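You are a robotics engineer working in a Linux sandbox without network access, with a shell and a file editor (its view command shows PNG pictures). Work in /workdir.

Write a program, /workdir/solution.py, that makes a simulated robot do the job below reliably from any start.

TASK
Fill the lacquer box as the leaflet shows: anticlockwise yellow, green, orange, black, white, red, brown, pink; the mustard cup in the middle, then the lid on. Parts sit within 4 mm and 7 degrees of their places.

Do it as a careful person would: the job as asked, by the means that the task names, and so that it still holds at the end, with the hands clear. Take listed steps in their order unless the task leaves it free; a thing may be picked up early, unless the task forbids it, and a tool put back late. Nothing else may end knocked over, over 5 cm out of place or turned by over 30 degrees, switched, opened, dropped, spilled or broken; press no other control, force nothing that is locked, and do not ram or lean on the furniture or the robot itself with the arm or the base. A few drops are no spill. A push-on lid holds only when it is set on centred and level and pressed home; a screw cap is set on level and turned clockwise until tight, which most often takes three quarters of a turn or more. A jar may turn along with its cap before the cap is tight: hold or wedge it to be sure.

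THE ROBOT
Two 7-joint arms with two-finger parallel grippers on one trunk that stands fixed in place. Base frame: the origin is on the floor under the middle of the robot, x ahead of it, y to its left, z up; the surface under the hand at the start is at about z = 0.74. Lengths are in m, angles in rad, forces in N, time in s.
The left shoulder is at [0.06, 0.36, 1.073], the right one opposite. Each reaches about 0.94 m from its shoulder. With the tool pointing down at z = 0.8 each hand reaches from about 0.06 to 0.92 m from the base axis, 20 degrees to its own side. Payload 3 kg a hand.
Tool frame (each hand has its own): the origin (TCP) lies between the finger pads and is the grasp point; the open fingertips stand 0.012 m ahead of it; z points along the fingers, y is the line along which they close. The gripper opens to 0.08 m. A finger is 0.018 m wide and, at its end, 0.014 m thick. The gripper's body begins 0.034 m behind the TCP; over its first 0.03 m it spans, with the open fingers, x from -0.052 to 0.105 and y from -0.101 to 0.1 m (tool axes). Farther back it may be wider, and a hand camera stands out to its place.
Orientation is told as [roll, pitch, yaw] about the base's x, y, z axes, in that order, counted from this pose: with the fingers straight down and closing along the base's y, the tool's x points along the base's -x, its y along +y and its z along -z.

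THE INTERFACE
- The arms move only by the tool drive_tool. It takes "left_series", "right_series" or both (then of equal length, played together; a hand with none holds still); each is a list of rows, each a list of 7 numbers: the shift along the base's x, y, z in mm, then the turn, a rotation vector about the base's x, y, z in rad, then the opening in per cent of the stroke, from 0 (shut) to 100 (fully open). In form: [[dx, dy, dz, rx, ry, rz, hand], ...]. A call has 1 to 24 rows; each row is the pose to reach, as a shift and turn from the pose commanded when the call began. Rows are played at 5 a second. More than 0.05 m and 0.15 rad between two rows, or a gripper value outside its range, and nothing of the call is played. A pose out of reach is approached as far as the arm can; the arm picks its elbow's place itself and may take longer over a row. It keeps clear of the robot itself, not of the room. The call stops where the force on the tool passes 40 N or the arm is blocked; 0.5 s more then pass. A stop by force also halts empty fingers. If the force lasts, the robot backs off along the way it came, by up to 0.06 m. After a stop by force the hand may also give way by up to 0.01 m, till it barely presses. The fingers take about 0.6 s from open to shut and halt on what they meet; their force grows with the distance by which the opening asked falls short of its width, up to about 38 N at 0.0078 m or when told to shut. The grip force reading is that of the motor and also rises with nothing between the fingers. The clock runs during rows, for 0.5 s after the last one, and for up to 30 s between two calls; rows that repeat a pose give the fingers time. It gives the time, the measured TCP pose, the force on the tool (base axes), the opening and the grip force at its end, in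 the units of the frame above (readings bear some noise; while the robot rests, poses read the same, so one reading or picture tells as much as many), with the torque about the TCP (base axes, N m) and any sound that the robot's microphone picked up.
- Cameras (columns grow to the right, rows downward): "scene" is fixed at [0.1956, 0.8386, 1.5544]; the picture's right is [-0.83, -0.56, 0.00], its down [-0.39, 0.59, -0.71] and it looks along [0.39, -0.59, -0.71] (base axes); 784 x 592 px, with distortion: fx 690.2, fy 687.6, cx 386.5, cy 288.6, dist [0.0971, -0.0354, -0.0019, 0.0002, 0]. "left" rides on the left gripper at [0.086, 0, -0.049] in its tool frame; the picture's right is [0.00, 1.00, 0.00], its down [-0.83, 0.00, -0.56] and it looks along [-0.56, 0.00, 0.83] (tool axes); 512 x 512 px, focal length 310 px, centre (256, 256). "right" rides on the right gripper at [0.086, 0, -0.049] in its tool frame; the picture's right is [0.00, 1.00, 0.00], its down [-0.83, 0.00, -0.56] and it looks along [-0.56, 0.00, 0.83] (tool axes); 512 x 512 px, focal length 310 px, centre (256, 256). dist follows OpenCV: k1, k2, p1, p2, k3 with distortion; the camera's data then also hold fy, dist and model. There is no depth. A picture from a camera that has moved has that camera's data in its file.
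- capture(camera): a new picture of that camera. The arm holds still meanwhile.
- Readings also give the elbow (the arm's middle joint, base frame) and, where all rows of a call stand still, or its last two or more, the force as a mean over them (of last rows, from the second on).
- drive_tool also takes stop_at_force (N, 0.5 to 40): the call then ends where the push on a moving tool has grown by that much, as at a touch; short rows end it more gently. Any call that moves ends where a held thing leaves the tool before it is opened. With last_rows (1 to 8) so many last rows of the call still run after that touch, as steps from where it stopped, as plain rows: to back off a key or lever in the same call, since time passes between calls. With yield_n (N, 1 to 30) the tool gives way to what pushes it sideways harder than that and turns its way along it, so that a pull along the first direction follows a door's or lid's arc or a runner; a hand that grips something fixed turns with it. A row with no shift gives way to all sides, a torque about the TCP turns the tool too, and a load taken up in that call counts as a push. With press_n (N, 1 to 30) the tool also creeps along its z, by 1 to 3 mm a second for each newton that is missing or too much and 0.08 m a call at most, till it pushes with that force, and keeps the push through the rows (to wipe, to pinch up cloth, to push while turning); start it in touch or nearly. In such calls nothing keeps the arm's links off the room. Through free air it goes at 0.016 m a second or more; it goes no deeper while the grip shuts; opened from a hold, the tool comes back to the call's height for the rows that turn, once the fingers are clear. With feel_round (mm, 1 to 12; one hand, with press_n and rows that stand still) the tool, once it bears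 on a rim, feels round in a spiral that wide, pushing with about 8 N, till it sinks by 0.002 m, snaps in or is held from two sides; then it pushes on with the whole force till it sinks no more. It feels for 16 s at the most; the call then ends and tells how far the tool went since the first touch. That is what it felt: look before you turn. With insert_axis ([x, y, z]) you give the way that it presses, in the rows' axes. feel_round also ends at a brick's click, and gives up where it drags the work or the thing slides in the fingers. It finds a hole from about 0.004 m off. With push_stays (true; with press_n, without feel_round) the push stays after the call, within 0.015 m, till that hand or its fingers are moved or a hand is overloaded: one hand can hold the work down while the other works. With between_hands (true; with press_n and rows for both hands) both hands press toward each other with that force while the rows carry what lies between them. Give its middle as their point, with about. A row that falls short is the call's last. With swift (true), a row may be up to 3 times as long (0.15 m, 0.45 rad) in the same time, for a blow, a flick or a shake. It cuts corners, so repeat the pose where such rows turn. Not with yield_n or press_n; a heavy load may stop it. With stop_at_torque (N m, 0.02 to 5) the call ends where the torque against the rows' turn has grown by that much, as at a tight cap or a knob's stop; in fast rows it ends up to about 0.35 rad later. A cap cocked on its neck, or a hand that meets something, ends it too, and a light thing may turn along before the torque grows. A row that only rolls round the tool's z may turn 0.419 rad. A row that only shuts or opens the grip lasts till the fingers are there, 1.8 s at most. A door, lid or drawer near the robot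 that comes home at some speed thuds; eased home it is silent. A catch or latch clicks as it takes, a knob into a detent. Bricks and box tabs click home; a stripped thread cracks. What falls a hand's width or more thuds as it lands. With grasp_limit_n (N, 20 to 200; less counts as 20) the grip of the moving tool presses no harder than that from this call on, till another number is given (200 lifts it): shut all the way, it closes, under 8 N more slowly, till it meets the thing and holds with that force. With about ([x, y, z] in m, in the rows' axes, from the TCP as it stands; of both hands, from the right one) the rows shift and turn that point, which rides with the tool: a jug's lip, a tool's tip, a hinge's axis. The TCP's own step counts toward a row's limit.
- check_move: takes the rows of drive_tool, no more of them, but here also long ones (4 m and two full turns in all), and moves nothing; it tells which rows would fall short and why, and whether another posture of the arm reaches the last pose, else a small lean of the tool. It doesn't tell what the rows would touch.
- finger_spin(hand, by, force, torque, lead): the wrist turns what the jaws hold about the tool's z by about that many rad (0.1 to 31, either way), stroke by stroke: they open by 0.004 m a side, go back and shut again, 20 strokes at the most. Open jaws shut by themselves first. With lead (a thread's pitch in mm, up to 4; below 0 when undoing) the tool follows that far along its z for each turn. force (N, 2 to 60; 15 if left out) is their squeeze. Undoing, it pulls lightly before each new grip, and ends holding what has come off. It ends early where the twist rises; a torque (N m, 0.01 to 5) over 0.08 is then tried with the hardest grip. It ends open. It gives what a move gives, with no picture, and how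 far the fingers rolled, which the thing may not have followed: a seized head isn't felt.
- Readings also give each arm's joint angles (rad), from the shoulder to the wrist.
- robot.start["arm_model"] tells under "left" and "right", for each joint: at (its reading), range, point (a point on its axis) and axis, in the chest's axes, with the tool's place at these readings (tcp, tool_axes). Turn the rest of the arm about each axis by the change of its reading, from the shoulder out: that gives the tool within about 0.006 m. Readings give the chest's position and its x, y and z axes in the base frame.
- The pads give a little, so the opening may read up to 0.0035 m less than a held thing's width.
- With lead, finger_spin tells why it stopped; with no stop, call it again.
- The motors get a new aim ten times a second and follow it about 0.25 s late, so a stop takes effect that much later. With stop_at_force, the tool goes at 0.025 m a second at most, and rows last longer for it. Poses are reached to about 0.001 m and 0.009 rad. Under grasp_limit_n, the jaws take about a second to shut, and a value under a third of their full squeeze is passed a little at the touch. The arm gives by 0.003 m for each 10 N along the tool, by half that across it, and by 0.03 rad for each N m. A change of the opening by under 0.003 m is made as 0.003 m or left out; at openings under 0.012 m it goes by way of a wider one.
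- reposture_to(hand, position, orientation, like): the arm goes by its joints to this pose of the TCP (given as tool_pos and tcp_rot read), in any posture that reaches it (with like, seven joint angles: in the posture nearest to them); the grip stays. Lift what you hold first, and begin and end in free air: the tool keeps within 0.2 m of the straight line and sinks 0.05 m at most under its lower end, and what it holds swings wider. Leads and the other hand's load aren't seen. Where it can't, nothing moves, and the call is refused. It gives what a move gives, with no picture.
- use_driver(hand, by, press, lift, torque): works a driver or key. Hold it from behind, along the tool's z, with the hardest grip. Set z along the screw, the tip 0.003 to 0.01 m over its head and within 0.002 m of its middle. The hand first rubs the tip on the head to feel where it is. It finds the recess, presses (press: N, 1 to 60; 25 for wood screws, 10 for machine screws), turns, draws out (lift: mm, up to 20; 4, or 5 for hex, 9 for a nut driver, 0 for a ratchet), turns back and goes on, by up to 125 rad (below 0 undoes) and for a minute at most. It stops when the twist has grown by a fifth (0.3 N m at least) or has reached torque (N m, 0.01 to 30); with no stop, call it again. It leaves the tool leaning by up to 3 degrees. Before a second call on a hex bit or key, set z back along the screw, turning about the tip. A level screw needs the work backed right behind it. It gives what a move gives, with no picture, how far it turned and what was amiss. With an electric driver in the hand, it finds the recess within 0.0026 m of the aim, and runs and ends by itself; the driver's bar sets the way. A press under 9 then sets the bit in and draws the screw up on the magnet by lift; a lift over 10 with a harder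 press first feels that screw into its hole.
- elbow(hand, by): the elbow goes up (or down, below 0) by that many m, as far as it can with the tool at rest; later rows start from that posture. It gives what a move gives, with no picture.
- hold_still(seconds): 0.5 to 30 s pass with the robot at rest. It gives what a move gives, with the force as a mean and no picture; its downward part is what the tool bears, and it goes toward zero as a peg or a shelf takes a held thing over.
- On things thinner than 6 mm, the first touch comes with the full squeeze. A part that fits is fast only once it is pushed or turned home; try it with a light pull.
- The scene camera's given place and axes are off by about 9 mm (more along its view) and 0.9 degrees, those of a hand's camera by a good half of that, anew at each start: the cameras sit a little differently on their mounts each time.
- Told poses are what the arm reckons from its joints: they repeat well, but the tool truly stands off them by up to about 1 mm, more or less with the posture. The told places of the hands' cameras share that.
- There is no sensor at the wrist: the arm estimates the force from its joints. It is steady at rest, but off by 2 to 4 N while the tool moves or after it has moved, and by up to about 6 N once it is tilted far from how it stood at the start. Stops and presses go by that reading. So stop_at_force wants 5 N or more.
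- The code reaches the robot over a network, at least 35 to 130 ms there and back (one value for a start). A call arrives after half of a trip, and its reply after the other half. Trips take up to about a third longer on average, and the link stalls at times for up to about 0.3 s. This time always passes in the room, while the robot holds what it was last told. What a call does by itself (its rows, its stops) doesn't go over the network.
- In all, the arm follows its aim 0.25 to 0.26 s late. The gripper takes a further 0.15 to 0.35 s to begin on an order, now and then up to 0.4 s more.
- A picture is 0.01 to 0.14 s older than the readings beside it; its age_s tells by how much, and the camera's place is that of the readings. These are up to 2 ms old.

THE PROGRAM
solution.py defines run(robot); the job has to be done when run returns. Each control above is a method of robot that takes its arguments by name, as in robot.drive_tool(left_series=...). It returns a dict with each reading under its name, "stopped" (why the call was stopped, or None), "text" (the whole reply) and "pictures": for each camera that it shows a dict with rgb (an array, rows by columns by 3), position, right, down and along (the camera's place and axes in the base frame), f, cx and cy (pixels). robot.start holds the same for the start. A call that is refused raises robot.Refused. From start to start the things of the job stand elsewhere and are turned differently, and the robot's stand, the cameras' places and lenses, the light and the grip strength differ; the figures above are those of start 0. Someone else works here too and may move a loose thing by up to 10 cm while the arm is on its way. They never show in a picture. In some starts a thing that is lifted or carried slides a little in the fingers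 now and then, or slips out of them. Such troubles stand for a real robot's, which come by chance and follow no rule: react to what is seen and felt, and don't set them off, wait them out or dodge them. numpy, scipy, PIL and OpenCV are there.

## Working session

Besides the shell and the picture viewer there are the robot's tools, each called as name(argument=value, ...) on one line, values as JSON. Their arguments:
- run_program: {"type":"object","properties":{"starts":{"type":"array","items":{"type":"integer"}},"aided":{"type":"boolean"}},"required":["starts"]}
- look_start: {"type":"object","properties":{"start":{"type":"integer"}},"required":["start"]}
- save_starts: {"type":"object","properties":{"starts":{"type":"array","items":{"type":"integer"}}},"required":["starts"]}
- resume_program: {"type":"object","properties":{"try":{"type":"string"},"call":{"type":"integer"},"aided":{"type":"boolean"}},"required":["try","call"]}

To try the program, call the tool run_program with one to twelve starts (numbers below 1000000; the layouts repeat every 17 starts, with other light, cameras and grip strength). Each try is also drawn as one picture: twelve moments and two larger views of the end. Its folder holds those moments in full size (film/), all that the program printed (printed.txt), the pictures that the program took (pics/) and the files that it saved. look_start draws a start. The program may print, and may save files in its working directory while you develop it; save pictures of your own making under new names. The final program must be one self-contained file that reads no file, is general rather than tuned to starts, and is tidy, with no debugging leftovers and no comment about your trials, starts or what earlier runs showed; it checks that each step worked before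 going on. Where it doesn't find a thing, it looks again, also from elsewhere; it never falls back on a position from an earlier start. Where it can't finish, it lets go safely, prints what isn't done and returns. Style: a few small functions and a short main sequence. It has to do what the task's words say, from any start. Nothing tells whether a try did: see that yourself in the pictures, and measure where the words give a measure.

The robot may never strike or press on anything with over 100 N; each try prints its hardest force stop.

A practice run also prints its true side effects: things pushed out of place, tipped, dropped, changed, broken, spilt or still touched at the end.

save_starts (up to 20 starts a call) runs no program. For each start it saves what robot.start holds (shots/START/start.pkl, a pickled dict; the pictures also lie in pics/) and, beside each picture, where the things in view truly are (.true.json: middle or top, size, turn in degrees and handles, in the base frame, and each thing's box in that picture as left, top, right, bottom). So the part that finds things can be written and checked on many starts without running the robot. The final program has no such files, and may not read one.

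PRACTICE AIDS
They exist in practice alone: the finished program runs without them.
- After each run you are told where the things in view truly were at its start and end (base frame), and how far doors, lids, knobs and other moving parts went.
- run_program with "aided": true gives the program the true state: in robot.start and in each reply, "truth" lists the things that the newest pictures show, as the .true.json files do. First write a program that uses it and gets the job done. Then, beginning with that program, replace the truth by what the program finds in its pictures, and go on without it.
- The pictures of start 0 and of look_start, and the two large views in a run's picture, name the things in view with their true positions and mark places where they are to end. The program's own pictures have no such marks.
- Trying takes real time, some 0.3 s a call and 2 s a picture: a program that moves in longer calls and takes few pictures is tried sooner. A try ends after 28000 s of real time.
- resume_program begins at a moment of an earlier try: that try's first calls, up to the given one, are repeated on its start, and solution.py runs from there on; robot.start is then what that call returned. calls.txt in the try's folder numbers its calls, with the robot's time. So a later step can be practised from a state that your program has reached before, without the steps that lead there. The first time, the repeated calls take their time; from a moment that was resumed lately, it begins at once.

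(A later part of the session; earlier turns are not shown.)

```bash
cd /workdir && sed -n 330,730p solution.py
```

```text
def fingers(view, mount):
    segments = both_fingers(FINGER_EDGES, view.gap)
    points, index = along(segments, 3 * MM)
    return Outline(view, lambda step: inv(mount @ nudge(step)), points, segments[index], 0 * index)


def mount_from_fingers(views):
    """The camera's true pose in the tool's frame, from views of the fingers at two openings."""
    side, depth = np.arange(-14, 14.1, 0.8) * MM, np.arange(-27, 27.1, 1.5) * MM
    grid, contrast = np.array(list(product(side, side, depth))), 0
    for view in views:
        edges = fingers(view, CAMERA)
        points, across = apply(inv(CAMERA), edges.points[::2]), 1.5 * edges.normals(np.zeros(6))[::2]
        parts = [view.project(points - part[:, None]) for part in np.array_split(grid, 4)]
        jump = np.concatenate([sample(view.image, p + across) - sample(view.image, p - across) for p in parts])
        contrast += np.minimum(norm(jump, axis=-1), 0.2).mean(1)
    rough = CAMERA @ shift(*grid[contrast.argmax()])
    step, agree, _ = align([fingers(view, rough) for view in views], [5 * MM] * 3 + [0.2 * DEG] * 3, (6, 4, 3, 2, 2))
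    return rough @ nudge(step), agree


def mount_from_box(finger_views, box_views, mount, box):
    """Refine the camera's pose and the box's together, so that views from several sides agree."""
    def place(view):
        return lambda step: inv(view.tool @ mount @ nudge(step)) @ box @ nudge(step[6:])

    outlines = [fingers(view, mount) for view in finger_views]
    outlines += [outline(view, BOX, box, place(view))[0] for view in box_views]
    play = [3 * MM] * 3 + [0.5 * DEG] * 3 + [5 * MM, 5 * MM, 0.5 * MM, 0.02 * DEG, 0.02 * DEG, 2 * DEG]
    step, agree, _ = align(outlines, play, (8, 6, 4, 3, 2, 2))
    return mount @ nudge(step), box @ nudge(step[6:]), agree


def vote(view, shape, frame, cell, cells):
    """For each cell of a square round `frame`, how well the shape's top rings fit when centred there."""
    rings = [(shape.ring(inset, height)[..., :2] / cell, sign) for inset, height, sign in shape.marks]
    border = int(np.abs(rings[0][0]).max()) + 2
    half = cells // 2 + border
    plane = frame @ shift(-half * cell, -half * cell, shape.marks[0, 1]) @ np.diag([cell, cell, 1, 1])
    warp, flags = view.lens @ (inv(view.camera) @ plane)[:3, [0, 1, 3]], cv2.WARP_INVERSE_MAP | cv2.INTER_LINEAR
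    flat, free = (cv2.warpPerspective(image, warp, (2 * half,) * 2, flags=flags) for image in (view.pale, view.free))
    gx, gy = cv2.Scharr(flat, -1, 1, 0, scale=1 / 32), cv2.Scharr(flat, -1, 0, 1, scale=1 / 32)
    weight = cv2.erode(free, None) / (cv2.magnitude(gx, gy) + FAINT / 2)
    gx, gy, total = gx * weight, gy * weight, 0
    for sides, sign in rings:
        for a, b in sides:
            nx, ny = (b - a)[::-1] * [-1, 1] / norm(b - a)
            agree = cv2.addWeighted(gx, nx, gy, ny, 0)
            agree = agree * agree * (np.maximum(int(sign) * agree, 0) if sign else np.abs(agree))
            spots = (np.linspace(a, b, min(int(norm(b - a) / 3), 12) + 3)[1:-1] + border).round().astype(int)
            total += cv2.dilate(sum(agree[j:j + cells, i:i + cells] for i, j in spots), None) / len(spots)
    return cv2.blur(total, (3, 3)) / (len(rings) * len(shape.normals))


def search(view, shape, frames, span, count, cell):
    """The likeliest poses of a shape, among the given frames slid by up to `span` within their planes."""
    cells, peaks, best = 2 * int(span / cell), [], []
    for frame in frames:
        score = vote(view, shape, frame, cell, cells)
        for j, i in np.argwhere((score == cv2.dilate(score, np.ones((15, 15)))) & (score > 0.2)):
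            peaks.append((score[j, i], frame @ shift((i - cells // 2) * cell, (j - cells // 2) * cell)))
    for score, pose in sorted(peaks, key=lambda peak: -peak[0])[:500]:
        if len(best) < count and all(apart(pose, other) > 0.02 for _, other in best):
            best.append((score, pose))
    return best


def food(view, shape, pose, others=()):
    """The colour of the food within a white rim; None if it is far off or hidden, or does not look like that."""
    shades = []
    for insets in ([1.4 * MM], np.arange(8, 21, 3) * MM):
        points = np.concatenate([along(shape.ring(inset, shape.height), 3 * MM)[0] for inset in insets])
        points = points[view.shows(pose, points, others)]
        if len(points) < 10 or norm((view.camera - pose)[:3, 3]) > 0.44:
            return None
        shades.append(sample(view.image, view.pixels(pose, points)))
    rim, inside = (np.median(shade, 0) for shade in shades)
    bare = shape is DISH and shades[1].std(0).max() < 0.03  # its underside; the food is cut in strips
    if bare or rim.min() < max(0.8 * rim.max(), 0.45):
        return None
    misfit = np.log(np.array(list(FOODS.values())) * rim / np.maximum(inside, 0.01))
    misfit = norm(misfit - 0.75 * misfit.mean(1, keepdims=True), axis=1)
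    return list(FOODS)[misfit.argmin()] if misfit.min() < 0.25 else None


# ---------------------------------------------------------------- things that have fallen

def edge_maps(gx, gy):
    """For eight directions, how much of a straight edge there is at each pixel, from 0 to 1."""
    (u, v), edges = np.meshgrid(*[np.arange(-6, 7)] * 2), []
    for angle in np.arange(8) * np.pi / 8:
        c, s = float(np.cos(angle)), float(np.sin(angle))
        line = np.exp(-((u * c + v * s) / 5) ** 2 - (v * c - u * s) ** 2)
        edges.append(norm(cv2.filter2D(gy * c - gx * s, -1, line / line.sum()), axis=-1))
    return (edges / (cv2.dilate(np.max(edges, 0), np.ones((5, 5))) + 1.5 * np.median(edges) + 0.0015)) ** 2


def cover_map(view, others):
    """For each pixel, the height under which it tells nothing, as it shows the hand or a known thing."""
    def drawn(pose, points):
        return view.pixels(pose, points).clip(-2000, 2000).astype(np.int32)

    cover = np.where(view.free, 0, 9).astype(np.float32)
    for shape, pose in others:
        if shape is BOX:  # things may lie in the box, so only its outline is ruled out
            cv2.polylines(cover, drawn(pose, BOX.edges((inv(pose) @ view.camera)[:3, 3])[0][:8]), False, 9, 3)
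        else:
            top = apply(pose, shape.corners())[:, 2].max() + 5 * MM
            cover = np.maximum(cover, cv2.fillConvexPoly(0 * cover, cv2.convexHull(drawn(pose, shape.corners())), top))
    return cv2.dilate(cover, np.ones((5, 5)))


def china_white(view, others):
    """The colour that the known dishes' rims have in a view."""
    shades = [np.ones((1, 3))]
    for shape, pose in others:
        if shape in (DISH, CUP):
            rim = along(shape.ring(1.4 * MM, shape.height), 3 * MM)[0]
            shades.append(sample(view.image, view.pixels(pose, rim))[view.shows(pose, rim)])
    return np.median(np.concatenate(shades), 0)


class Evidence:
    """What a view shows of a dish or the cup in any attitude: edges (layers 0 to 7), plain china, and food."""

    CHINA, FOOD = 8, 9

    def __init__(self, view, others):
        image = cv2.GaussianBlur(view.image, (0, 0), 1)
        gx, gy = gradients(image)
        shade = np.log((image + 0.02) / (china_white(view, others) + 0.02))
        tint = norm(shade - shade.mean(-1, keepdims=True), axis=-1)
        rough = cv2.medianBlur(norm([gx, gy], axis=(0, 3)), 5) / (image.mean(-1) + 0.1)
        filled = np.tanh((rough / 0.03) ** 2 + (tint / 0.3) ** 4)
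        self.view, self.edges, self.cover = view, edge_maps(gx, gy), cover_map(view, others)
        self.faces = [(1 - filled) / (1 + (tint / 0.05) ** 2) * (shade.mean(-1) > -0.7), 2 * filled - 1]

    def scores(self, shape, poses, radius):
        """How well each pose agrees, allowing for a miss by `radius` pixels."""
        edges = [cv2.GaussianBlur(cv2.dilate(edge, np.ones((2 * radius + 1,) * 2)), (0, 0), radius / 2 + 0.5)
                 for edge in self.edges]
        maps = np.array([edge - 0.7 * cv2.blur(edge, (41, 41)) for edge in edges] + self.faces, np.float32)
        scores = []
        for part in np.array_split(poses, len(poses) // 2000 + 1):
            seen = inv(self.view.camera) @ part
            lenses = np.concatenate([self.view.lens @ seen[:, :3], part[:, 2:3]], 1).astype(np.float32).swapaxes(0, 1)
            eyes = -np.einsum("nij,ni->nj", seen[:, :3, :3], seen[:, :3, 3])
            facing = (eyes @ shape.planes[:, :3].T + shape.planes[:, 3]) / norm(eyes, axis=1, keepdims=True)
            scores.append(self.of_edges(maps, lenses, shape, facing) + self.of_faces(maps, lenses, shape, facing))
        return np.concatenate(scores)

    @staticmethod
    def place(lenses, points):
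        """The points' columns, rows and heights, for each pose."""
        u, v, depth, height = lenses @ np.c_[points, np.ones(len(points))].T.astype(np.float32)
        return u / np.maximum(depth, MM), v / np.maximum(depth, MM), height

    def look_up(self, maps, lenses, layer, points, if_hidden):
        u, v, height = self.place(lenses, points)
        u, v = ((pixel + 0.5).clip(0, maps.shape[-1] - 1).astype(int) for pixel in (u, v))
        return np.where(height > self.cover[v, u], maps[layer, v, u], if_hidden)

    def of_edges(self, maps, lenses, shape, facing):
        """How well the edges agree. Those of the silhouette count most."""
        n = len(shape.normals)
        side, top, bottom = np.split(np.sign(facing), [n, n + 1], 1)
        upper, lower, foot = shape.ring(0, shape.height), shape.ring(0, 4.2 * MM), shape.ring(3 * MM, 0)
        a, b = np.r_[upper, lower, foot, np.stack([upper[:, 0], lower[:, 0]], 1)].swapaxes(0, 1)
        du, dv, _ = np.subtract(self.place(lenses, b), self.place(lenses, a))
        direction = (np.arctan2(dv, du) * (8 / np.pi) + 16.5).astype(int) % 8
        bevel = np.sign(4.2 * facing[:, :n] + 3 * facing[:, n + 1:])
        fronts = np.c_[side + top, side + bevel, bevel + bottom, side + np.roll(side, 1, 1)]
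        within = (fronts > 0) * np.repeat([1, 0.2, 0.2, 0.4 * (shape is DISH)], n)
        weights = np.where(fronts == 0, 1, within) * np.hypot(du, dv) ** 0.5
        edges = np.mean([self.look_up(maps, lenses, direction, a + t * (b - a), 0.1) for t in (0.2, 0.5, 0.8)], 0)
        return 0.7 * (np.tanh(2.5 * edges) * weights).sum(1) / weights.sum(1)

    def of_faces(self, maps, lenses, shape, facing):
        """How well the faces agree: china on the sides and the bottom, food at the top."""
        n, upper, lower = len(shape.normals), shape.ring(0, shape.height), shape.ring(0, 4.2 * MM)
        ends = [ring[:, 0] * [0.5, 0.5, 1] for ring in (upper, lower)]
        china = np.c_[self.look_up(maps, lenses, self.CHINA, (upper + lower).mean(1) / 2, 0.2),
                      self.look_up(maps, lenses, self.CHINA, ends[1], 0.2).mean(1)]
        areas = np.maximum(np.delete(facing, n, 1), 0) * np.r_[[4 / n] * n, 2]
        top, bottom = (self.look_up(maps, lenses, self.FOOD, end, 0).mean(1) for end in ends)
        filled = (np.c_[top, -1 - bottom] * facing[:, n:].clip(0, 0.4)).sum(1)
        return 0.3 * ((china * areas).sum(1) / (areas.sum(1) + 0.3) + filled)


def any_attitude(views, shape, spot, others):
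    """The likeliest pose near a spot, lying on any face or leaning, and its score. Bred from a wide scatter."""
    random, evidence, n = np.random.default_rng(0), [Evidence(view, others) for view in views], len(shape.normals)
    count = 800000 // n
    resting = Rotation.concatenate([Rotation.align_vectors([[0, 0, -1]], [down])[0] for down in shape.planes[:, :3]])
    turns = (Rotation.from_rotvec(np.outer(random.uniform(0, 2 * np.pi, count), [0, 0, 1]))
             * resting[random.choice(n + 2, count, p=np.r_[[4 / n] * n, 1, 1] / 6)])
    middles = [*spot, BOARD + 0.033] + random.uniform(-1, 1, (count, 3)) * [0.14, 0.14, 0.027]
    for radius, count, scatter in ((6, 40000, 5), (5, 20000, 4), (4, 10000, 3), (3, 10000, 2), (2, 6000, 1.5),
                                   (1, 4000, 1), (1, 2000, 0.5), (0, 1000, 0.3), (0, 20, 0)):
        poses = np.tile(np.eye(4), (len(middles), 1, 1))
        poses[:, :3, :3], poses[:, :3, 3] = turns.as_matrix(), middles + turns.apply([0, 0, -shape.height / 2])
        room = np.min([middles[:, 2] - TABLE - 0.01] + [
            other.distance(apply(inv(pose), middles)) - (other is not BOX) * 0.01 for other, pose in others], 0)
        scores = np.mean([shown.scores(shape, poses, radius) for shown in evidence], 0) - (room < 0)
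        parents = np.resize(np.argsort(-scores)[:count // 20], count)
        steps = random.normal(size=(count, 6)) * scatter * (np.arange(count) >= count // 20)[:, None]
        middles, turns = middles[parents] + steps[:, :3] * MM, Rotation.from_rotvec(steps[:, 3:] / 30) * turns[parents]
    return poses[scores.argmax()], scores.max()


# ---------------------------------------------------------------- arms

DOWN = np.diag([-1.0, 1, -1, 1])
OPEN = 0.08


class Trouble(Exception):
    """The job cannot go on."""


def hand_at(x, y, z, yaw=0.0, pitch=0.0):
    return shift(x, y, z) @ turn(z=yaw) @ turn(y=pitch) @ DOWN


def backed_off(tool, by):
    """The tool raised along the faces of its pads."""
    way = [0, 0, 1] - tool[2, 1] * tool[:3, 1]
    return shift(*by * way / norm(way)) @ tool


@lru_cache
def hand_points(opening):
    """Points on the fingers, the gripper's body, its camera and the wrist, in the tool's frame."""
    finger = [(x, y, z) for x in (-9.5, 0, 9.5) for y, z in
              ((0, 11), (14.3, 11), (0, 0), (15, -5), (20, -13), (25, -20), (32, -32))]
    body = [(x, y, z) for z in (-34, -70) for x in range(-52, 109, 16) for y in np.linspace(-101, 101, 13)
            if abs(x + 4) < 40 or abs(y) < 40]
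    wrist = [(60 * np.cos(a), 60 * np.sin(a), z) for z in (-110, -160, -210) for a in OCTAGON * DEG]
    return np.r_[both_fingers(np.array(finger) * MM, opening), np.array(body + wrist) * MM]


class Arm:
    def __init__(self, robot, side):
        self.robot, self.side, self.sign = robot, side, 1 if side == "left" else -1
        self.shoulder = np.array([0.06, 0.36 * self.sign, 1.073])
        self.rest = hand_at(0.42, 0.45 * self.sign, 1.0)
        self.mount, self.opening = CAMERA, OPEN
        self.read(robot.start)

    def read(self, reply):
        self.tool = shift(*reply[self.side + "_tool_pos"])
        self.tool[:3, :3] = Rotation.from_euler("xyz", reply[self.side + "_tcp_rot"]).as_matrix() @ DOWN[:3, :3]
        self.gap = reply[self.side + "_finger_gap"]
        self.wound_up = abs(reply[self.side + "_joint angles"][0]) > 1.6

    def mid_yaw(self, tool):
        """The hand's yaw at which its last joint is in the middle of its range."""
        x, y, _ = tool[:3, 3] - self.shoulder
        return np.arctan2(y, x) - self.sign * np.pi / 4

    def coordinates(self, tool):
        """A pose as its position, its lean about x and y, and the yaw that the wrist can get to."""
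        level = tool @ DOWN
        axis = np.array([-level[1, 2], level[0, 2]])
        lean = axis * tilt(level) / max(norm(axis), 1e-9)
        return np.r_[tool[:3, 3], lean, self.mid_yaw(tool) + wrap(heading(level) - self.mid_yaw(tool))]

    def reaches(self, tool):
        back = self.shoulder - tool[:3, 3] + 0.207 * tool[:3, 2]
        up = back @ tool[:3, 2]
        stretch = np.hypot(up, norm(back - up * tool[:3, 2]) - 0.088)
        return 0.25 < stretch < 0.712 and abs(wrap(heading(tool @ DOWN) - self.mid_yaw(tool))) < 2.6

    def path(self, start, *waypoints, stride=0.04):
        poses = [start]
        for waypoint in waypoints:
            a, b = self.coordinates(poses[-1]), self.coordinates(waypoint)
            count = int(max(norm((b - a)[:3]) / stride, norm((b - a)[3:]) / 0.13)) + 1
            poses += [shift(*c[:3]) @ turn(*c[3:5]) @ turn(z=c[5]) @ DOWN for c in np.linspace(a, b, count + 1)[1:]]
        return poses

    def drive(self, rows, **options):
        rows = [[*map(float, row), self.opening / OPEN * 100] for row in rows]
        reply = self.robot.drive_tool(**{self.side + "_series": rows}, **options)
        self.read(reply)
        return not reply["stopped"]

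    def move(self, *waypoints, stride=0.04, **options):
        """Go through the waypoints. Tells whether the hand got to the last one unhindered."""
        poses = self.path(self.tool, *waypoints, stride=stride)
        for k in range(0, len(poses) - 1, 23):
            start, *ahead = poses[k:k + 24]
            rows = [np.r_[(pose - start)[:3, 3] / MM, rotvec(pose @ inv(start))] for pose in ahead]
            if not self.drive(rows + rows[-1:], **options):
                self.jaws(self.opening)  # come to rest, and read the pose anew
                return False
        off = inv(self.tool) @ waypoints[-1]
        return norm(off[:3, 3]) < 4 * MM and norm(rotvec(off)) < 3 * DEG

    def feel(self, *waypoints, force=8):
        """Move slowly, stopping at a touch."""
        return self.move(*waypoints, stride=3 * MM, stop_at_force=force)

    def unwind(self):
        """At the resting place, bring the shoulder back to the middle of its range."""
        with suppress(self.robot.Refused):
            self.read(self.robot.reposture_to(hand=self.side, position=self.rest[:3, 3].tolist(),
                                              orientation=[0, 0, 0], like=[0, -0.4, 0, 2.7, 0, 0.9, 0]))

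    def jaws(self, opening):
        self.opening = opening
        self.drive(np.zeros((4, 6)))

    def view(self):
        picture = self.robot.capture(camera=self.side)["pictures"][self.side]
        return View(picture, self.tool[:3, 3], self.mount, self.gap)

    def holds(self):
        return self.opening == 0 and self.gap > 0.02

    def calibrate(self):
        """Find how the camera sits on the hand, from its view of the fingers. Gives those views."""
        for x, y in (0.42, 0.22), (0.45, 0.38), (0.5, 0.05):
            self.move(hand_at(x, y * self.sign, 0.97, pitch=0.45))
            views = []
            for opening in 0.028, OPEN:
                self.jaws(opening)
                views.append(self.view())
            self.mount, agree = mount_from_fingers(views)
            if agree > 0.5:
                return views
        raise Trouble(f"the {self.side} camera does not show the fingers clearly")


# ---------------------------------------------------------------- grips

# tool: the tool's pose on the thing. held: the thing's pose in the shut hand. rest: its pose on a spot, when let go.
Grip = namedtuple("Grip", "cost tool opening held rest")


@lru_cache
def grips(shape):
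    """Ways to take a shape that stands about upright, plainest first. A dish is best held by its parallel sides."""
    if shape is DISH:
        height, openings, offsets, leans = 30, [(72, 0), (63, 0.5), (80, 0.3)], [0, -6, 6, -12, 12], range(-42, 43, 6)
        yaws = [*product((0, 180), (0, -10, 10, -20, 20)), (90, 0), (270, 0)]
    elif shape is CUP:
        height, openings, offsets, leans = 46, [(72, 0), (63, 0.5)], [0], range(-36, 37, 6)
        yaws = list(product(range(0, 360, 15), [0]))
    else:
        height, openings, offsets, leans = 70, [(60, 0)], [0], [0]
        yaws = list(product(range(0, 360, 45), [0]))
    found = []
    for (side, skew), x, lean in product(yaws, offsets, leans):
        square = turn(z=side * DEG) @ shift(x * MM, 0, height * MM) @ turn(y=lean * DEG) @ DOWN
        cost = abs(skew) / 10 + (x / 7) ** 2 + abs(lean) / 8 + 6 * (shape is DISH and side % 180 > 0)
        found += [Grip(cost + extra, turn(z=skew * DEG) @ square, opening * MM, inv(square), np.eye(4))
                  for opening, extra in openings]
    return sorted(found, key=attrgetter("cost"))


def flattest(shape, held, faces):
    """How nearly down the table lets the hand turn one of these faces of a held thing, and that pose of it."""
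    options = [(np.pi, None)]
    for pitch in np.arange(-20, 71, 5) * DEG:
        tool = hand_at(0, 0, 0, pitch=pitch)
        pose = tool @ held
        floor = apply(pose, shape.corners())[:, 2].min()
        if apply(tool, hand_points(OPEN))[:, 2].min() > floor + 0.011:
            options.append((np.arccos(np.clip(-faces @ pose[2, :3], -1, 1).max()), raised(pose, -floor)))
    return min(options, key=lambda option: option[0])


def by_the_sides(shape):
    """Grips that turn a fallen thing onto its bottom or, if it is upside down, onto a side."""
    sides, skews, offsets = range(0, 360, 15), [0], [0]
    if shape is DISH:
        sides, skews, offsets = (0, 180), (0, -11, 11, -22, 22), range(-14, 15, 7)
    for side, x, share, lean in product(sides, offsets, (0.3, 0.5, 0.7), range(50, 311, 10)):
        square = turn(z=side * DEG) @ shift(x * MM, 0, share * shape.height) @ turn(y=lean * DEG) @ DOWN
        slope, rest = flattest(shape, inv(square), shape.planes[-1:, :3])
        cost = (x / 14) ** 2 + abs(share - 0.5) * 2 + slope / (15 * DEG)
        for skew, (opening, extra) in product(skews, [(OPEN, 0), (0.066, 0.7)]) if slope < 101 * DEG else []:
            yield Grip(cost + abs(skew) / 15 + extra, turn(z=skew * DEG) @ square, opening, inv(square), rest)


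def by_top_and_bottom(shape):
    """Grips that get a thing out of a tight place, or a dish off its parallel sides onto a slanted one."""
    ring = shape.ring(7 * MM, shape.height / 2)
    spots = np.r_[ring[:, 0], ring.mean(1)] if shape is DISH else ring[::2, 0]
    for spot, side, lean in product(spots, (-90, 90), range(0, 360, 10)):
        square = shift(*spot) @ turn(x=side * DEG) @ turn(y=lean * DEG) @ DOWN
        slope, rest = flattest(shape, inv(square), shape.normals[1::2])
        for play, extra in [(0.022, 0), (0.01, 0.7)] if slope < 44 * DEG else []:
            yield Grip(6 + slope / (15 * DEG) + extra, square, shape.height + play, inv(square), rest)


@lru_cache
def righting_grips(shape):
    """Ways to take a fallen dish or cup, those that stand it up at once first."""
    return sorted([*by_the_sides(shape), *by_top_and_bottom(shape)], key=attrgetter("cost"))
```

```bash
cd /workdir && sed -n 730,1230p solution.py
```

```text
    return sorted([*by_the_sides(shape), *by_top_and_bottom(shape)], key=attrgetter("cost"))


# ---------------------------------------------------------------- what stands where

# How far a pose may be off, along and round its axes: in general, standing level, and between the pads.
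LOOSE = np.array([7 * MM, 7 * MM, 6 * MM, 0.15, 0.15, 0.1])
LEVEL = np.array([7 * MM, 7 * MM, 0.8 * MM, 0.003, 0.003, 0.08])
PINCHED = np.array([3 * MM, 0.7 * MM, 4 * MM, 0.025, 0.08, 0.025])


def fallen(pose):
    return tilt(pose) > 45 * DEG


def upright(pose, z):
    return shift(*pose[:2, 3], z) @ turn(z=heading(pose))


def coloured_as(name, view, pose, others):
    """Whether a dish holds the food of that name, or the cup any food at all."""
    shape = SHAPES[name]
    return shape not in (DISH, CUP) or food(view, shape, pose, others) in (FOODS if shape is CUP else [name])


def candidates(view, shape):
    """Rough poses at which that shape may stand in a view, with their scores."""
    eye, ahead = view.camera[:3, 3], view.camera[:3, 2]
    if shape is LEAFLET:
        frames = [shift(foot, eye[1], TABLE) @ turn(y=-60 * DEG) @ shift(shape.distances[0], 0, -shape.height)
                  for foot in np.arange(0.75, 1.05, 0.006)]
        return search(view, shape, frames, 0.15, 2, 4 * MM)
    x, y, _ = eye + ahead * (BOARD + DISH.height - eye[2]) / min(ahead[2], -0.5)
    yaws, count, cell, floor = {
        DISH: (range(0, 360, 6), 14, 2 * MM, BOARD - 3 * MM), CUP: ([0], 5, 2 * MM, BOARD - 3 * MM),
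        BOX: (range(-21, 24, 3), 2, 3 * MM, BOARD), LID: (range(-21, 24, 3), 6, 3 * MM, BOARD)}[shape]
    stances = [np.eye(4)]
    if shape is LID:  # it may also lean on the box
        stances += [shift(z=0.027) @ turn(0.23 * np.cos(way), 0.23 * np.sin(way)) for way in OCTAGON * DEG]
    frames = [shift(x, y, floor) @ stance @ turn(z=yaw * DEG) for stance, yaw in product(stances, yaws)]
    return search(view, shape, frames, min(1.1 * (eye[2] - BOARD), 0.3), count, cell)


class Scene:
    """The things' poses as last seen. `missing` names those that are yet to be found, or found again."""

    def __init__(self):
        self.poses, self.missing = {}, set(SHAPES)

    def others(self, *names):
        return [(SHAPES[name], pose) for name, pose in self.poses.items() if name not in (*names, *self.missing)]

    def note(self, name, pose):
        """Keep a thing's new pose. The box keeps its front, and what sits in it goes along with it."""
        if name == "box" and name in self.poses:
            turned = heading(pose) - heading(self.poses[name])
            pose = pose @ turn(z=wrap(turned, BOX.period) - turned)
            for part in [part for part in STEPS if self.seated(part)]:
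                self.poses[part] = pose @ inv(self.poses[name]) @ self.poses[part]
        self.poses[name] = pose
        self.missing.discard(name)

    def fit_near(self, view, shape, guess, others):
        """The best fit near a guess. Standing level is preferred, where that fits about as well."""
        if shape in (BOX, LEAFLET):
            return fit(view, shape, upright(guess, BOARD) if shape is BOX else guess, LEVEL, others)
        steady = shape is LID and tilt(guess) < 5 * DEG
        free = fit(view, shape, guess, LOOSE * np.repeat([1, 0.3 if steady else 1], 3), others)
        boxed = "box" in self.poses and apart(guess, self.poses["box"]) < 0.1
        floors = [seat("lid" if shape is LID else "cup", self.poses["box"])[2, 3]] if boxed else [TABLE, BOARD]
        fits = [fit(view, shape, upright(guess, z), LEVEL, others) for z in floors if guess[2, 3] < z + 0.022]
        level = max(fits, key=attrgetter("score"), default=free)
        return level if level.score > free.score - 0.04 else free

    def measure(self, view, shape, guess, others):
        """The same, but a dish that fits only fairly is also tried with one sharp corner in the other's place."""
        found = self.fit_near(view, shape, guess, others)
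        if shape is DISH and 0.62 < found.agree < 0.9 and found.shown > 0.6:
            twins = [self.fit_near(view, shape, found.pose @ turn(z=by * DEG), others) for by in (-112.5, 112.5)]
            better = [twin for twin in twins if twin.agree > found.agree + 0.05 and twin.shown > 0.6]
            return max([found] + better, key=attrgetter("score"))
        return found

    def wanted(self, names, shape):
        return [name for name in names if name in self.missing and SHAPES[name] is shape]

    def identify(self, view, guess, names, agree, shown):
        """Measure near a guess, and note which of these like-shaped things is there, if it shows that well."""
        shape = SHAPES[names[0]]
        others = [] if shape is LID else self.others()
        found = self.measure(view, shape, guess, others)
        for name in names:
            if found.agree > agree and found.shown > shown and coloured_as(name, view, found.pose, others):
                self.note(name, found.pose)

    def discover(self, view, names):
        """Search a whole view for the missing ones among these things."""
        for shape in dict.fromkeys(SHAPES[name] for name in names if name in self.missing):
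            demands = {BOX: (0.75, 0.2 if "box" in self.poses else 0.5), LID: (0.78, 0.5), LEAFLET: (0.6, 0.5)}
            for score, guess in candidates(view, shape):
                if score > (0.28 if shape in (DISH, LID) else 0.35) and self.wanted(names, shape):
                    self.identify(view, guess, self.wanted(names, shape), *demands.get(shape, (0.8, 0.65)))

    def discover_fallen(self, views, spot, names):
        """Search several views of a spot for a missing dish or cup, however it lies."""
        for shape in [shape for shape in (DISH, CUP) if self.wanted(names, shape)]:
            pose, score = any_attitude(views, shape, spot, self.others())
            if fallen(pose) and score > 0.55:
                self.note(self.wanted(names, shape)[0], pose)
            for view in views:
                if not fallen(pose) and self.wanted(names, shape):
                    self.identify(view, pose, self.wanted(names, shape), 0.75, 0.25)

    def refresh(self, view, name, held=(), least=0.25):
        """Measure a standing thing anew. Tells whether it was seen; it goes missing if its place shows without it."""
        if fallen(self.poses[name]):
            return False
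        others = [] if name == "lid" else self.others(name) + list(held)
        found = self.measure(view, SHAPES[name], self.poses[name], others)
        if found.shown > least and found.agree > 0.62 and coloured_as(name, view, found.pose, others):
            self.note(name, found.pose)
            return True
        if found.shown > 0.7 and found.agree < 0.6:
            self.missing.add(name)
        return False

    def clearance(self, points, *but):
        """How far the points are from the board and from all things but those named."""
        middle = points.mean(0)
        return min([points[:, 2].min() - BOARD + 5 * MM] + [
            shape.distance(apply(inv(pose), points)).min() for shape, pose in self.others(*but)
            if norm(pose[:3, 3] - middle) < 0.22 + 1.5 * shape.distances.max()])

    def seated(self, name):
        if name in self.missing or "box" not in self.poses:
            return False
        shape, off = SHAPES[name], inv(seat(name, self.poses["box"])) @ self.poses[name]
        heights = apply(off, shape.ring(0, 0)[:, 0])[:, 2]
        return (norm(apply(off, [0, 0, shape.height / 2])[:2]) < 3.8 * MM and np.abs(heights).max() < 4 * MM
                and abs(wrap(heading(off), shape.period)) < 6 * DEG)

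    def to_do(self):
        return [name for name in STEPS if not self.seated(name)]

    def astray(self, name):
        """Whether a part that is not in its place has fallen over, or lies in or on the box."""
        near = 0.22 if name == "lid" else 0.125
        return fallen(self.poses[name]) or apart(self.poses[name], self.poses["box"]) < near

    def neighbours(self, name, within):
        """The dishes and the cup near a thing, nearest first."""
        distances = {other: apart(self.poses[other], self.poses[name]) for other in STEPS[:-1] if other != name}
        return [other for other in sorted(distances, key=distances.get) if distances[other] < within]


# ---------------------------------------------------------------- the job

Plan = namedtuple("Plan", "name arm grip spot")  # spot: where the thing is set aside; None to set it in its place
CRUISE = 0.875
SURVEY = [(0.7, 0.2), (0.66, 0.47), *product((0.6, 0.78, 0.41), (0.02, -0.2)), *product((0.45, 0.8), (0.25, 0.5))]


class Job:
    def __init__(self, robot):
        self.left, self.right = Arm(robot, "left"), Arm(robot, "right")
        self.scene, self.attempts = Scene(), 0
        self.failed = []  # the tool's poses at grips that came to nothing

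    # ---- moving about

    def clears_leaflet(self, tools):
        return "leaflet" in self.scene.missing or all(
            LEAFLET.distance(apply(inv(self.scene.poses["leaflet"]) @ tool, hand_points(OPEN))).min() > 0.01
            for tool in tools)

    def travel(self, arm, goal, height=CRUISE):
        """Up, across and down to the goal, round the leaflet, with the other arm out of the way."""
        for other in self.left, self.right:
            if goal is not arm.rest and (other is not arm or arm.wound_up and not arm.holds()):
                self.park(other)
        start, end = (raised(pose, max(height - pose[2, 3], 0)) for pose in (arm.tool, goal))
        routes = [[start, end]] + [[start, shift(-back) @ start, shift(-back) @ end, end] for back in (0.08, 0.16)]
        route = next((route for route in routes if self.clears_leaflet(arm.path(arm.tool, *route)[3:])), routes[-1])
        return arm.move(*route, goal)

    def park(self, arm):
        if apart(arm.tool, arm.rest) > 0.02 and not any(self.travel(arm, arm.rest) for _ in range(3)):
            raise Trouble(f"the {arm.side} arm is blocked")
        if arm.wound_up:
            arm.unwind()

    def look_at(self, arm, x, y, yaw=0.0, height=0.27, slant=0.2):
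        """A view from above with that spot in it, more slanted where the arm needs it."""
        for slant in np.arange(slant, 0.9, 0.1):
            tool = hand_at(0, 0, 0, yaw, tilt(CAMERA) - slant)
            ray = (tool @ CAMERA @ turn(x=0.14))[:3, 2]
            tool[:3, 3] = [x, y, BOARD] + ray * height / ray[2] - (tool @ CAMERA)[:3, 3]
            if arm.reaches(tool) and self.scene.clearance(apply(tool, hand_points(OPEN))) > 0.02:
                break
        arm.opening = OPEN
        self.travel(arm, tool)
        return arm.view()

    # ---- finding things

    def calibrate(self):
        """Find how the cameras sit on the hands; the left one's more exactly, by views of the box."""
        scene, left = self.scene, self.left
        for arm in left, self.right:
            arm.move(arm.rest)
        self.right.calibrate()
        self.park(self.right)
        finger_views = left.calibrate()
        for _ in range(3):
            self.find(["box"])
            views = [self.look_at(left, *scene.poses["box"][:2, 3], yaw, 0.24) for yaw in (-2.0, 0.0)]
            mount, box, agree = mount_from_box(finger_views, views, left.mount, upright(scene.poses["box"], BOARD))
            if agree > 0.7:
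                left.mount, scene.poses["box"] = mount, box
                return
            scene.missing.add("box")
        raise Trouble("the views of the box do not agree")

    def find_leaflet(self):
        """The leaflet leans behind the box, where the hands have to keep clear of it."""
        x, y, _ = self.scene.poses["box"][:3, 3]
        for back, side in (0.1, 0), (0.15, -0.1), (0.15, 0.1), (0.2, 0):
            self.travel(self.left, hand_at(x - back, y + side, 0.98, pitch=-0.6))
            self.scene.discover(self.left.view(), ["leaflet"])
            if "leaflet" not in self.scene.missing:
                return
        raise Trouble("not found: leaflet")

    def look_for(self, names, spot, yaws):
        """Search a spot for the missing ones among these things, from as many of these sides as it takes."""
        scene, (x, y), views = self.scene, spot, []
        for yaw in yaws:
            if not scene.missing.isdisjoint(names):
                arm = self.left if y > 0.1 else self.right
                views.append(self.look_at(arm, x, y, yaw, 0.33 if y > 0.35 else 0.27, 0.5 if yaw else 0.2))
                scene.discover(views[-1], names)
        if len(views) > 1:
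            scene.discover_fallen(views, spot, names)

    def find(self, names=SHAPES):
        """Look for the missing things: first where they last were, then all over the table, then from the sides."""
        scene = self.scene
        lost = [scene.poses[name][:2, 3] for name in names if name in scene.missing and name in scene.poses]
        aslant = 0.8 + 0.25 * np.sin(2 * self.attempts)  # other sides at each attempt
        for spots, yaws in (lost, (0, aslant, -aslant)), (SURVEY, [0]), (lost + SURVEY, (-1.4, -0.4, 0.6)):
            for spot in spots:
                self.look_for(names, spot, yaws)
        if not scene.missing.isdisjoint(names):
            raise Trouble("not found: " + ", ".join(scene.missing.intersection(names)))

    def box_is_filled(self):
        """Look the box over. What does not show in its place goes missing."""
        scene, doubtful = self.scene, ["box"] + STEPS[:-1]
        for yaw in 0.0, -0.8, 0.8:
            view = self.look_at(self.left, *scene.poses["box"][:2, 3], yaw, 0.2, 0.55)
            seen = [name for name in doubtful if scene.refresh(view, name, least=0.1)]
            doubtful = [name for name in doubtful if name not in seen or name in scene.to_do()]
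            if not doubtful:
                return True
        scene.missing.update(doubtful)
        return False

    # ---- planning

    def room(self, arm, name, pose, tool, opening, held=False):
        """The hand's clearance at a grip on a thing at `pose` and on the way there; 0 if out of reach."""
        tools = [backed_off(pose @ tool, up) for up in (0, 0.012, 0.03, 0.07)]
        if not (arm.reaches(tools[0]) and arm.reaches(tools[-1])):
            return 0.0
        but = [name] if held or name == "lid" else []
        return min(self.scene.clearance(apply(tool, hand_points(opening)), *but) for tool in tools)

    def place_for(self, name, held):
        """The part's place, turned (if it is round or eight-sided) to suit the left hand."""
        place, period = seat(name, self.scene.poses["box"]), SHAPES[name].period
        return place @ turn(z=period * np.round(-heading(place @ inv(held) @ DOWN) / period))

    def fits_in(self, name, held):
        return self.room(self.left, name, self.place_for(name, held), inv(held), 0.062, True) > 1 * MM

    def free_spots(self, name):
        """The empty spots on the table before the box (for the lid, on the board beside it), handiest first."""
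        box, others = self.scene.poses["box"], self.scene.others(name)
        if name == "lid":
            spots = [shift(y=side) @ box for side in (0.26, -0.26)]
            spots = [spot for spot in spots if all(apart(spot, pose) > 0.175 for _, pose in others)]
        else:
            spots = [shift(box[0, 3] - back, y, TABLE) for back in (0.26, 0.31) for y in np.arange(-0.12, 0.4, 0.04)]
            spots = [spot for spot in spots
                     if all(shape.distance(apply(inv(pose) @ spot, [0, 0, 0.02])) > 0.085 for shape, pose in others)]
        return sorted(spots, key=lambda spot: apart(spot, self.scene.poses[name]) + apart(spot, box))

    def aside(self, name, arm, grip, spots):
        """A pose on one of the spots in which this hand can leave a thing, and the left hand can take it."""
        tool, plainest = inv(grip.held), [plain for plain in grips(SHAPES[name]) if plain.cost == 0]
        for spot, yaw in product(spots, sorted(np.arange(-150, 181, 30) * DEG, key=abs)):
            pose = spot @ turn(z=yaw - heading(grip.rest @ tool @ DOWN)) @ grip.rest
            if self.room(arm, name, pose, tool, OPEN, True) > 5 * MM and any(
                    self.room(self.left, name, upright(pose, TABLE), plain.tool, plain.opening, True) > 8 * MM
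                    for plain in plainest):
                return pose
        return None

    def cost(self, name, arm, grip):
        """How poor a grip is: awkward, cramped, far round for the wrist, or like one that has failed."""
        pose = self.scene.poses[name]
        tool = pose @ grip.tool
        if tilt(tool @ DOWN) > 60 * DEG or (room := self.room(arm, name, pose, grip.tool, grip.opening)) < 1.5 * MM:
            return np.inf
        swing = abs(arm.coordinates(tool)[5] - arm.coordinates(arm.tool)[5])
        repeats = sum(norm(inv(tool) @ old - np.eye(4)) < 0.1 for old in self.failed)
        lean = tilt(tool @ DOWN) if fallen(pose) else 0
        return grip.cost + 5 * max(1 - room / 0.007, 0) + 0.1 * swing + 3 * lean + 1.5 * repeats

    def plan(self, name, to_place):
        """The best way to move a thing: straight to its place if the left hand can, else to a free spot."""
        lying, best, least = fallen(self.scene.poses[name]), None, np.inf
        spots = self.free_spots(name)
        to_place &= not lying and not (name == "lid" and self.scene.astray(name))
        for grip, arm in product((righting_grips if lying else grips)(SHAPES[name]), (self.left, self.right)):
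            if grip.cost >= least or (cost := self.cost(name, arm, grip)) >= least:
                continue
            if to_place and arm is self.left and grip.cost < 2.5 and self.fits_in(name, grip.held):
                best, least = Plan(name, arm, grip, None), cost
            elif cost + 3 < least and (spot := self.aside(name, arm, grip, spots)) is not None:
                best, least = Plan(name, arm, grip, spot), cost + 3
        return best

    def next_move(self, name):
        """A plan for that thing, or for a neighbour that is in its way; None if there is none."""
        for other in [name] + self.scene.neighbours(name, 0.11):
            if plan := self.plan(other, to_place=other == name):
                return plan
        return None

    # ---- taking and setting down

    def approach(self, plan):
        """Close in on the thing, measuring it and its neighbours on the way. Tells whether the jaws are round it."""
        (name, arm, grip, _), scene = plan, self.scene
        arm.opening, to_do = grip.opening, scene.to_do()
        for up, far in (0.085, True), (0.035, False):
            goal = backed_off(scene.poses[name] @ grip.tool, up)
            if not (self.travel(arm, goal) if far else arm.move(goal)):
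                return False
            view = arm.view()
            if not (fallen(scene.poses[name]) or scene.refresh(view, name)):
                scene.missing.add(name)
            for other in scene.neighbours(name, 0.13):
                if far and other in to_do:
                    scene.refresh(view, other, least=0.6)
            turned = norm(rotvec(inv(goal) @ scene.poses[name] @ grip.tool)) > 25 * DEG
            if scene.missing or turned or (name in to_do and scene.seated(name)):
                return False
            if self.room(arm, name, scene.poses[name], grip.tool, grip.opening) < 1 * MM:
                return False
        if not arm.feel(*(backed_off(scene.poses[name] @ grip.tool, up) for up in (0.02, 0))):
            scene.missing.add(name)
        return not scene.missing

    def held_pose(self, arm, name, view, *guesses):
        """How the thing sits in the fingers, measured if they are at its top; None if it is not there."""
        if not arm.holds():
            return None
        if fallen(DOWN @ guesses[0]):
            return guesses[0]
        shape = SHAPES[name]
        askew = shape is DISH and abs(arm.gap - 0.0547) > 1 * MM
        play, others = LOOSE / 2 if askew else PINCHED, [] if shape is LID else self.scene.others(name)
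        fits = [fit(view, shape, view.tool @ held, play, others, view.tool) for held in guesses]
        found = max(fits, key=attrgetter("score"))
        return inv(view.tool) @ found.pose if found.agree > 0.55 else None

    def hover(self, arm, name, held, goal):
        """Carry the held thing to above its goal, no higher than it takes to clear what lies on the way."""
        shape = SHAPES[name]
        rings = along(np.r_[shape.ring(0, 0), shape.ring(0, shape.height)], 0.015)[0]
        points = np.r_[apply(held, rings), hand_points(0.06)]
        for lift in np.arange(0.03, 0.13, 0.004):
            end = raised(goal, lift) @ inv(held)
            across = arm.path(raised(arm.tool, end[2, 3] - arm.tool[2, 3]), end, stride=0.015)
            if all(self.scene.clearance(apply(pose, points)) > 0.01 for pose in across):
                break
        return self.travel(arm, end, end[2, 3])

    def lower(self, arm, held, goal):
        """Lower the held thing till it touches. Gives the height over its goal at which it does."""
        height = (arm.tool @ held)[2, 3] - goal[2, 3]
        arm.feel(*(raised(goal, up) @ inv(held) for up in (max(height - 5 * MM, 0), -1.5 * MM)), force=14)
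        return (arm.tool @ held)[2, 3] - goal[2, 3]

    def box_shows(self, view, name, held, closely):
        """Measure the box anew, and if in doubt what sits in it. Tells whether all is where it should be."""
        scene, hiding = self.scene, [] if name == "lid" else [(SHAPES[name], view.tool @ held)]
        parts = [part for part in STEPS if scene.seated(part)]
        seen = [scene.refresh(view, "box", hiding, 0.1)]
        if closely or not seen[0]:
            seen += [scene.refresh(view, part, hiding, 0.4) for part in parts]
        if not any(seen):
            scene.missing.add("box")
        return "box" not in scene.missing and all(scene.seated(part) for part in parts)

    def deliver(self, plan, held):
        """Bring the held thing over its goal and lower it there. Gives its pose in the hand, and whether it is down."""
        (name, arm, _, spot), blocked = plan, False
        for _ in range(4):
            arrived = self.hover(arm, name, held, self.place_for(name, held) if spot is None else spot)
            view = arm.view()
            if (measured := self.held_pose(arm, name, view, held)) is None:
                break
            held = measured
            if not arrived:
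                continue
            if spot is not None:
                blocked = self.lower(arm, held, spot) > 12 * MM
            elif self.box_shows(view, name, held, closely=blocked):
                blocked = self.lower(arm, held, self.place_for(name, held)) > 3 * MM
            else:
                break
            if not blocked:
                return held, True
        return held, False

    def let_go(self, arm, name, held):
        """Open the jaws (only a little round a thing that stands level), draw back, and see how it stands."""
        pose = self.scene.poses[name] = arm.tool @ held
        opening = 1.45 * arm.gap if tilt(pose) > 10 * DEG else arm.gap + 0.01
        arm.jaws(min(opening, OPEN) if arm.holds() else 0.06)
        arm.move(*(backed_off(arm.tool, up) for up in (0.03, 0.085)))
        if not self.scene.refresh(arm.view(), name):
            self.scene.missing.add(name)

    def take(self, plan):
        """Grip the thing. Gives its pose in the hand, or None with the jaws open again."""
        name, arm, grip, _ = plan
        arm.jaws(0)
        view = arm.view()
        held = self.held_pose(arm, name, view, grip.held, inv(view.tool) @ self.scene.poses[name])
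        if held is None:
            self.let_go(arm, name, grip.held)
        return held

    def carry_out(self, plan):
        """Take a thing and set it down as planned; failing that, put it back. Tells whether it went as planned."""
        name, arm, _, _ = plan
        if not self.approach(plan) or (held := self.take(plan)) is None:
            return False
        origin = arm.tool @ held
        self.scene.missing.add(name)
        held, down = self.deliver(plan, held)
        if not down and arm.holds() and self.hover(arm, name, held, origin):
            self.lower(arm, held, origin)
        if arm.holds():
            self.let_go(arm, name, held)
        else:  # it has slipped out, and is to be looked for a little way back from where the hand stopped
            back = (origin - arm.tool @ held)[:2, 3]
            self.scene.poses[name] = shift(*back * min(1, 0.07 / (norm(back) + MM))) @ arm.tool @ held
        return down

    def work(self):
        """Set the parts in, in the leaflet's order. One that has gone astray is dealt with first."""
        scene = self.scene
        for self.attempts in range(50):
            self.find()
            if not scene.to_do():
                return
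            name = next(filter(scene.astray, scene.to_do()[::-1]), scene.to_do()[0])
            if name == "lid" and not scene.astray(name) and not self.box_is_filled():
                continue
            if (plan := self.next_move(name)) is None:
                scene.missing.add(name)
                continue
            tool = scene.poses[plan.name] @ plan.grip.tool
            if not self.carry_out(plan):
                self.failed.append(tool)
        raise Trouble("too many attempts")

    def withdraw(self):
        """Set down whatever a hand still holds, and take both hands clear."""
        for arm in self.left, self.right:
            if arm.holds():
                arm.feel(raised(arm.tool, BOARD + 0.015 - arm.tool[2, 3]))
                arm.jaws(OPEN)
            self.travel(arm, arm.rest)


def run(robot):
    job = Job(robot)
    try:
        job.calibrate()
        job.find_leaflet()
        job.work()
    except (Trouble, robot.Refused) as trouble:
        print(f"Stopped, {trouble}. Not in place:", ", ".join(job.scene.to_do()))
    with suppress(robot.Refused):
        job.withdraw()
```

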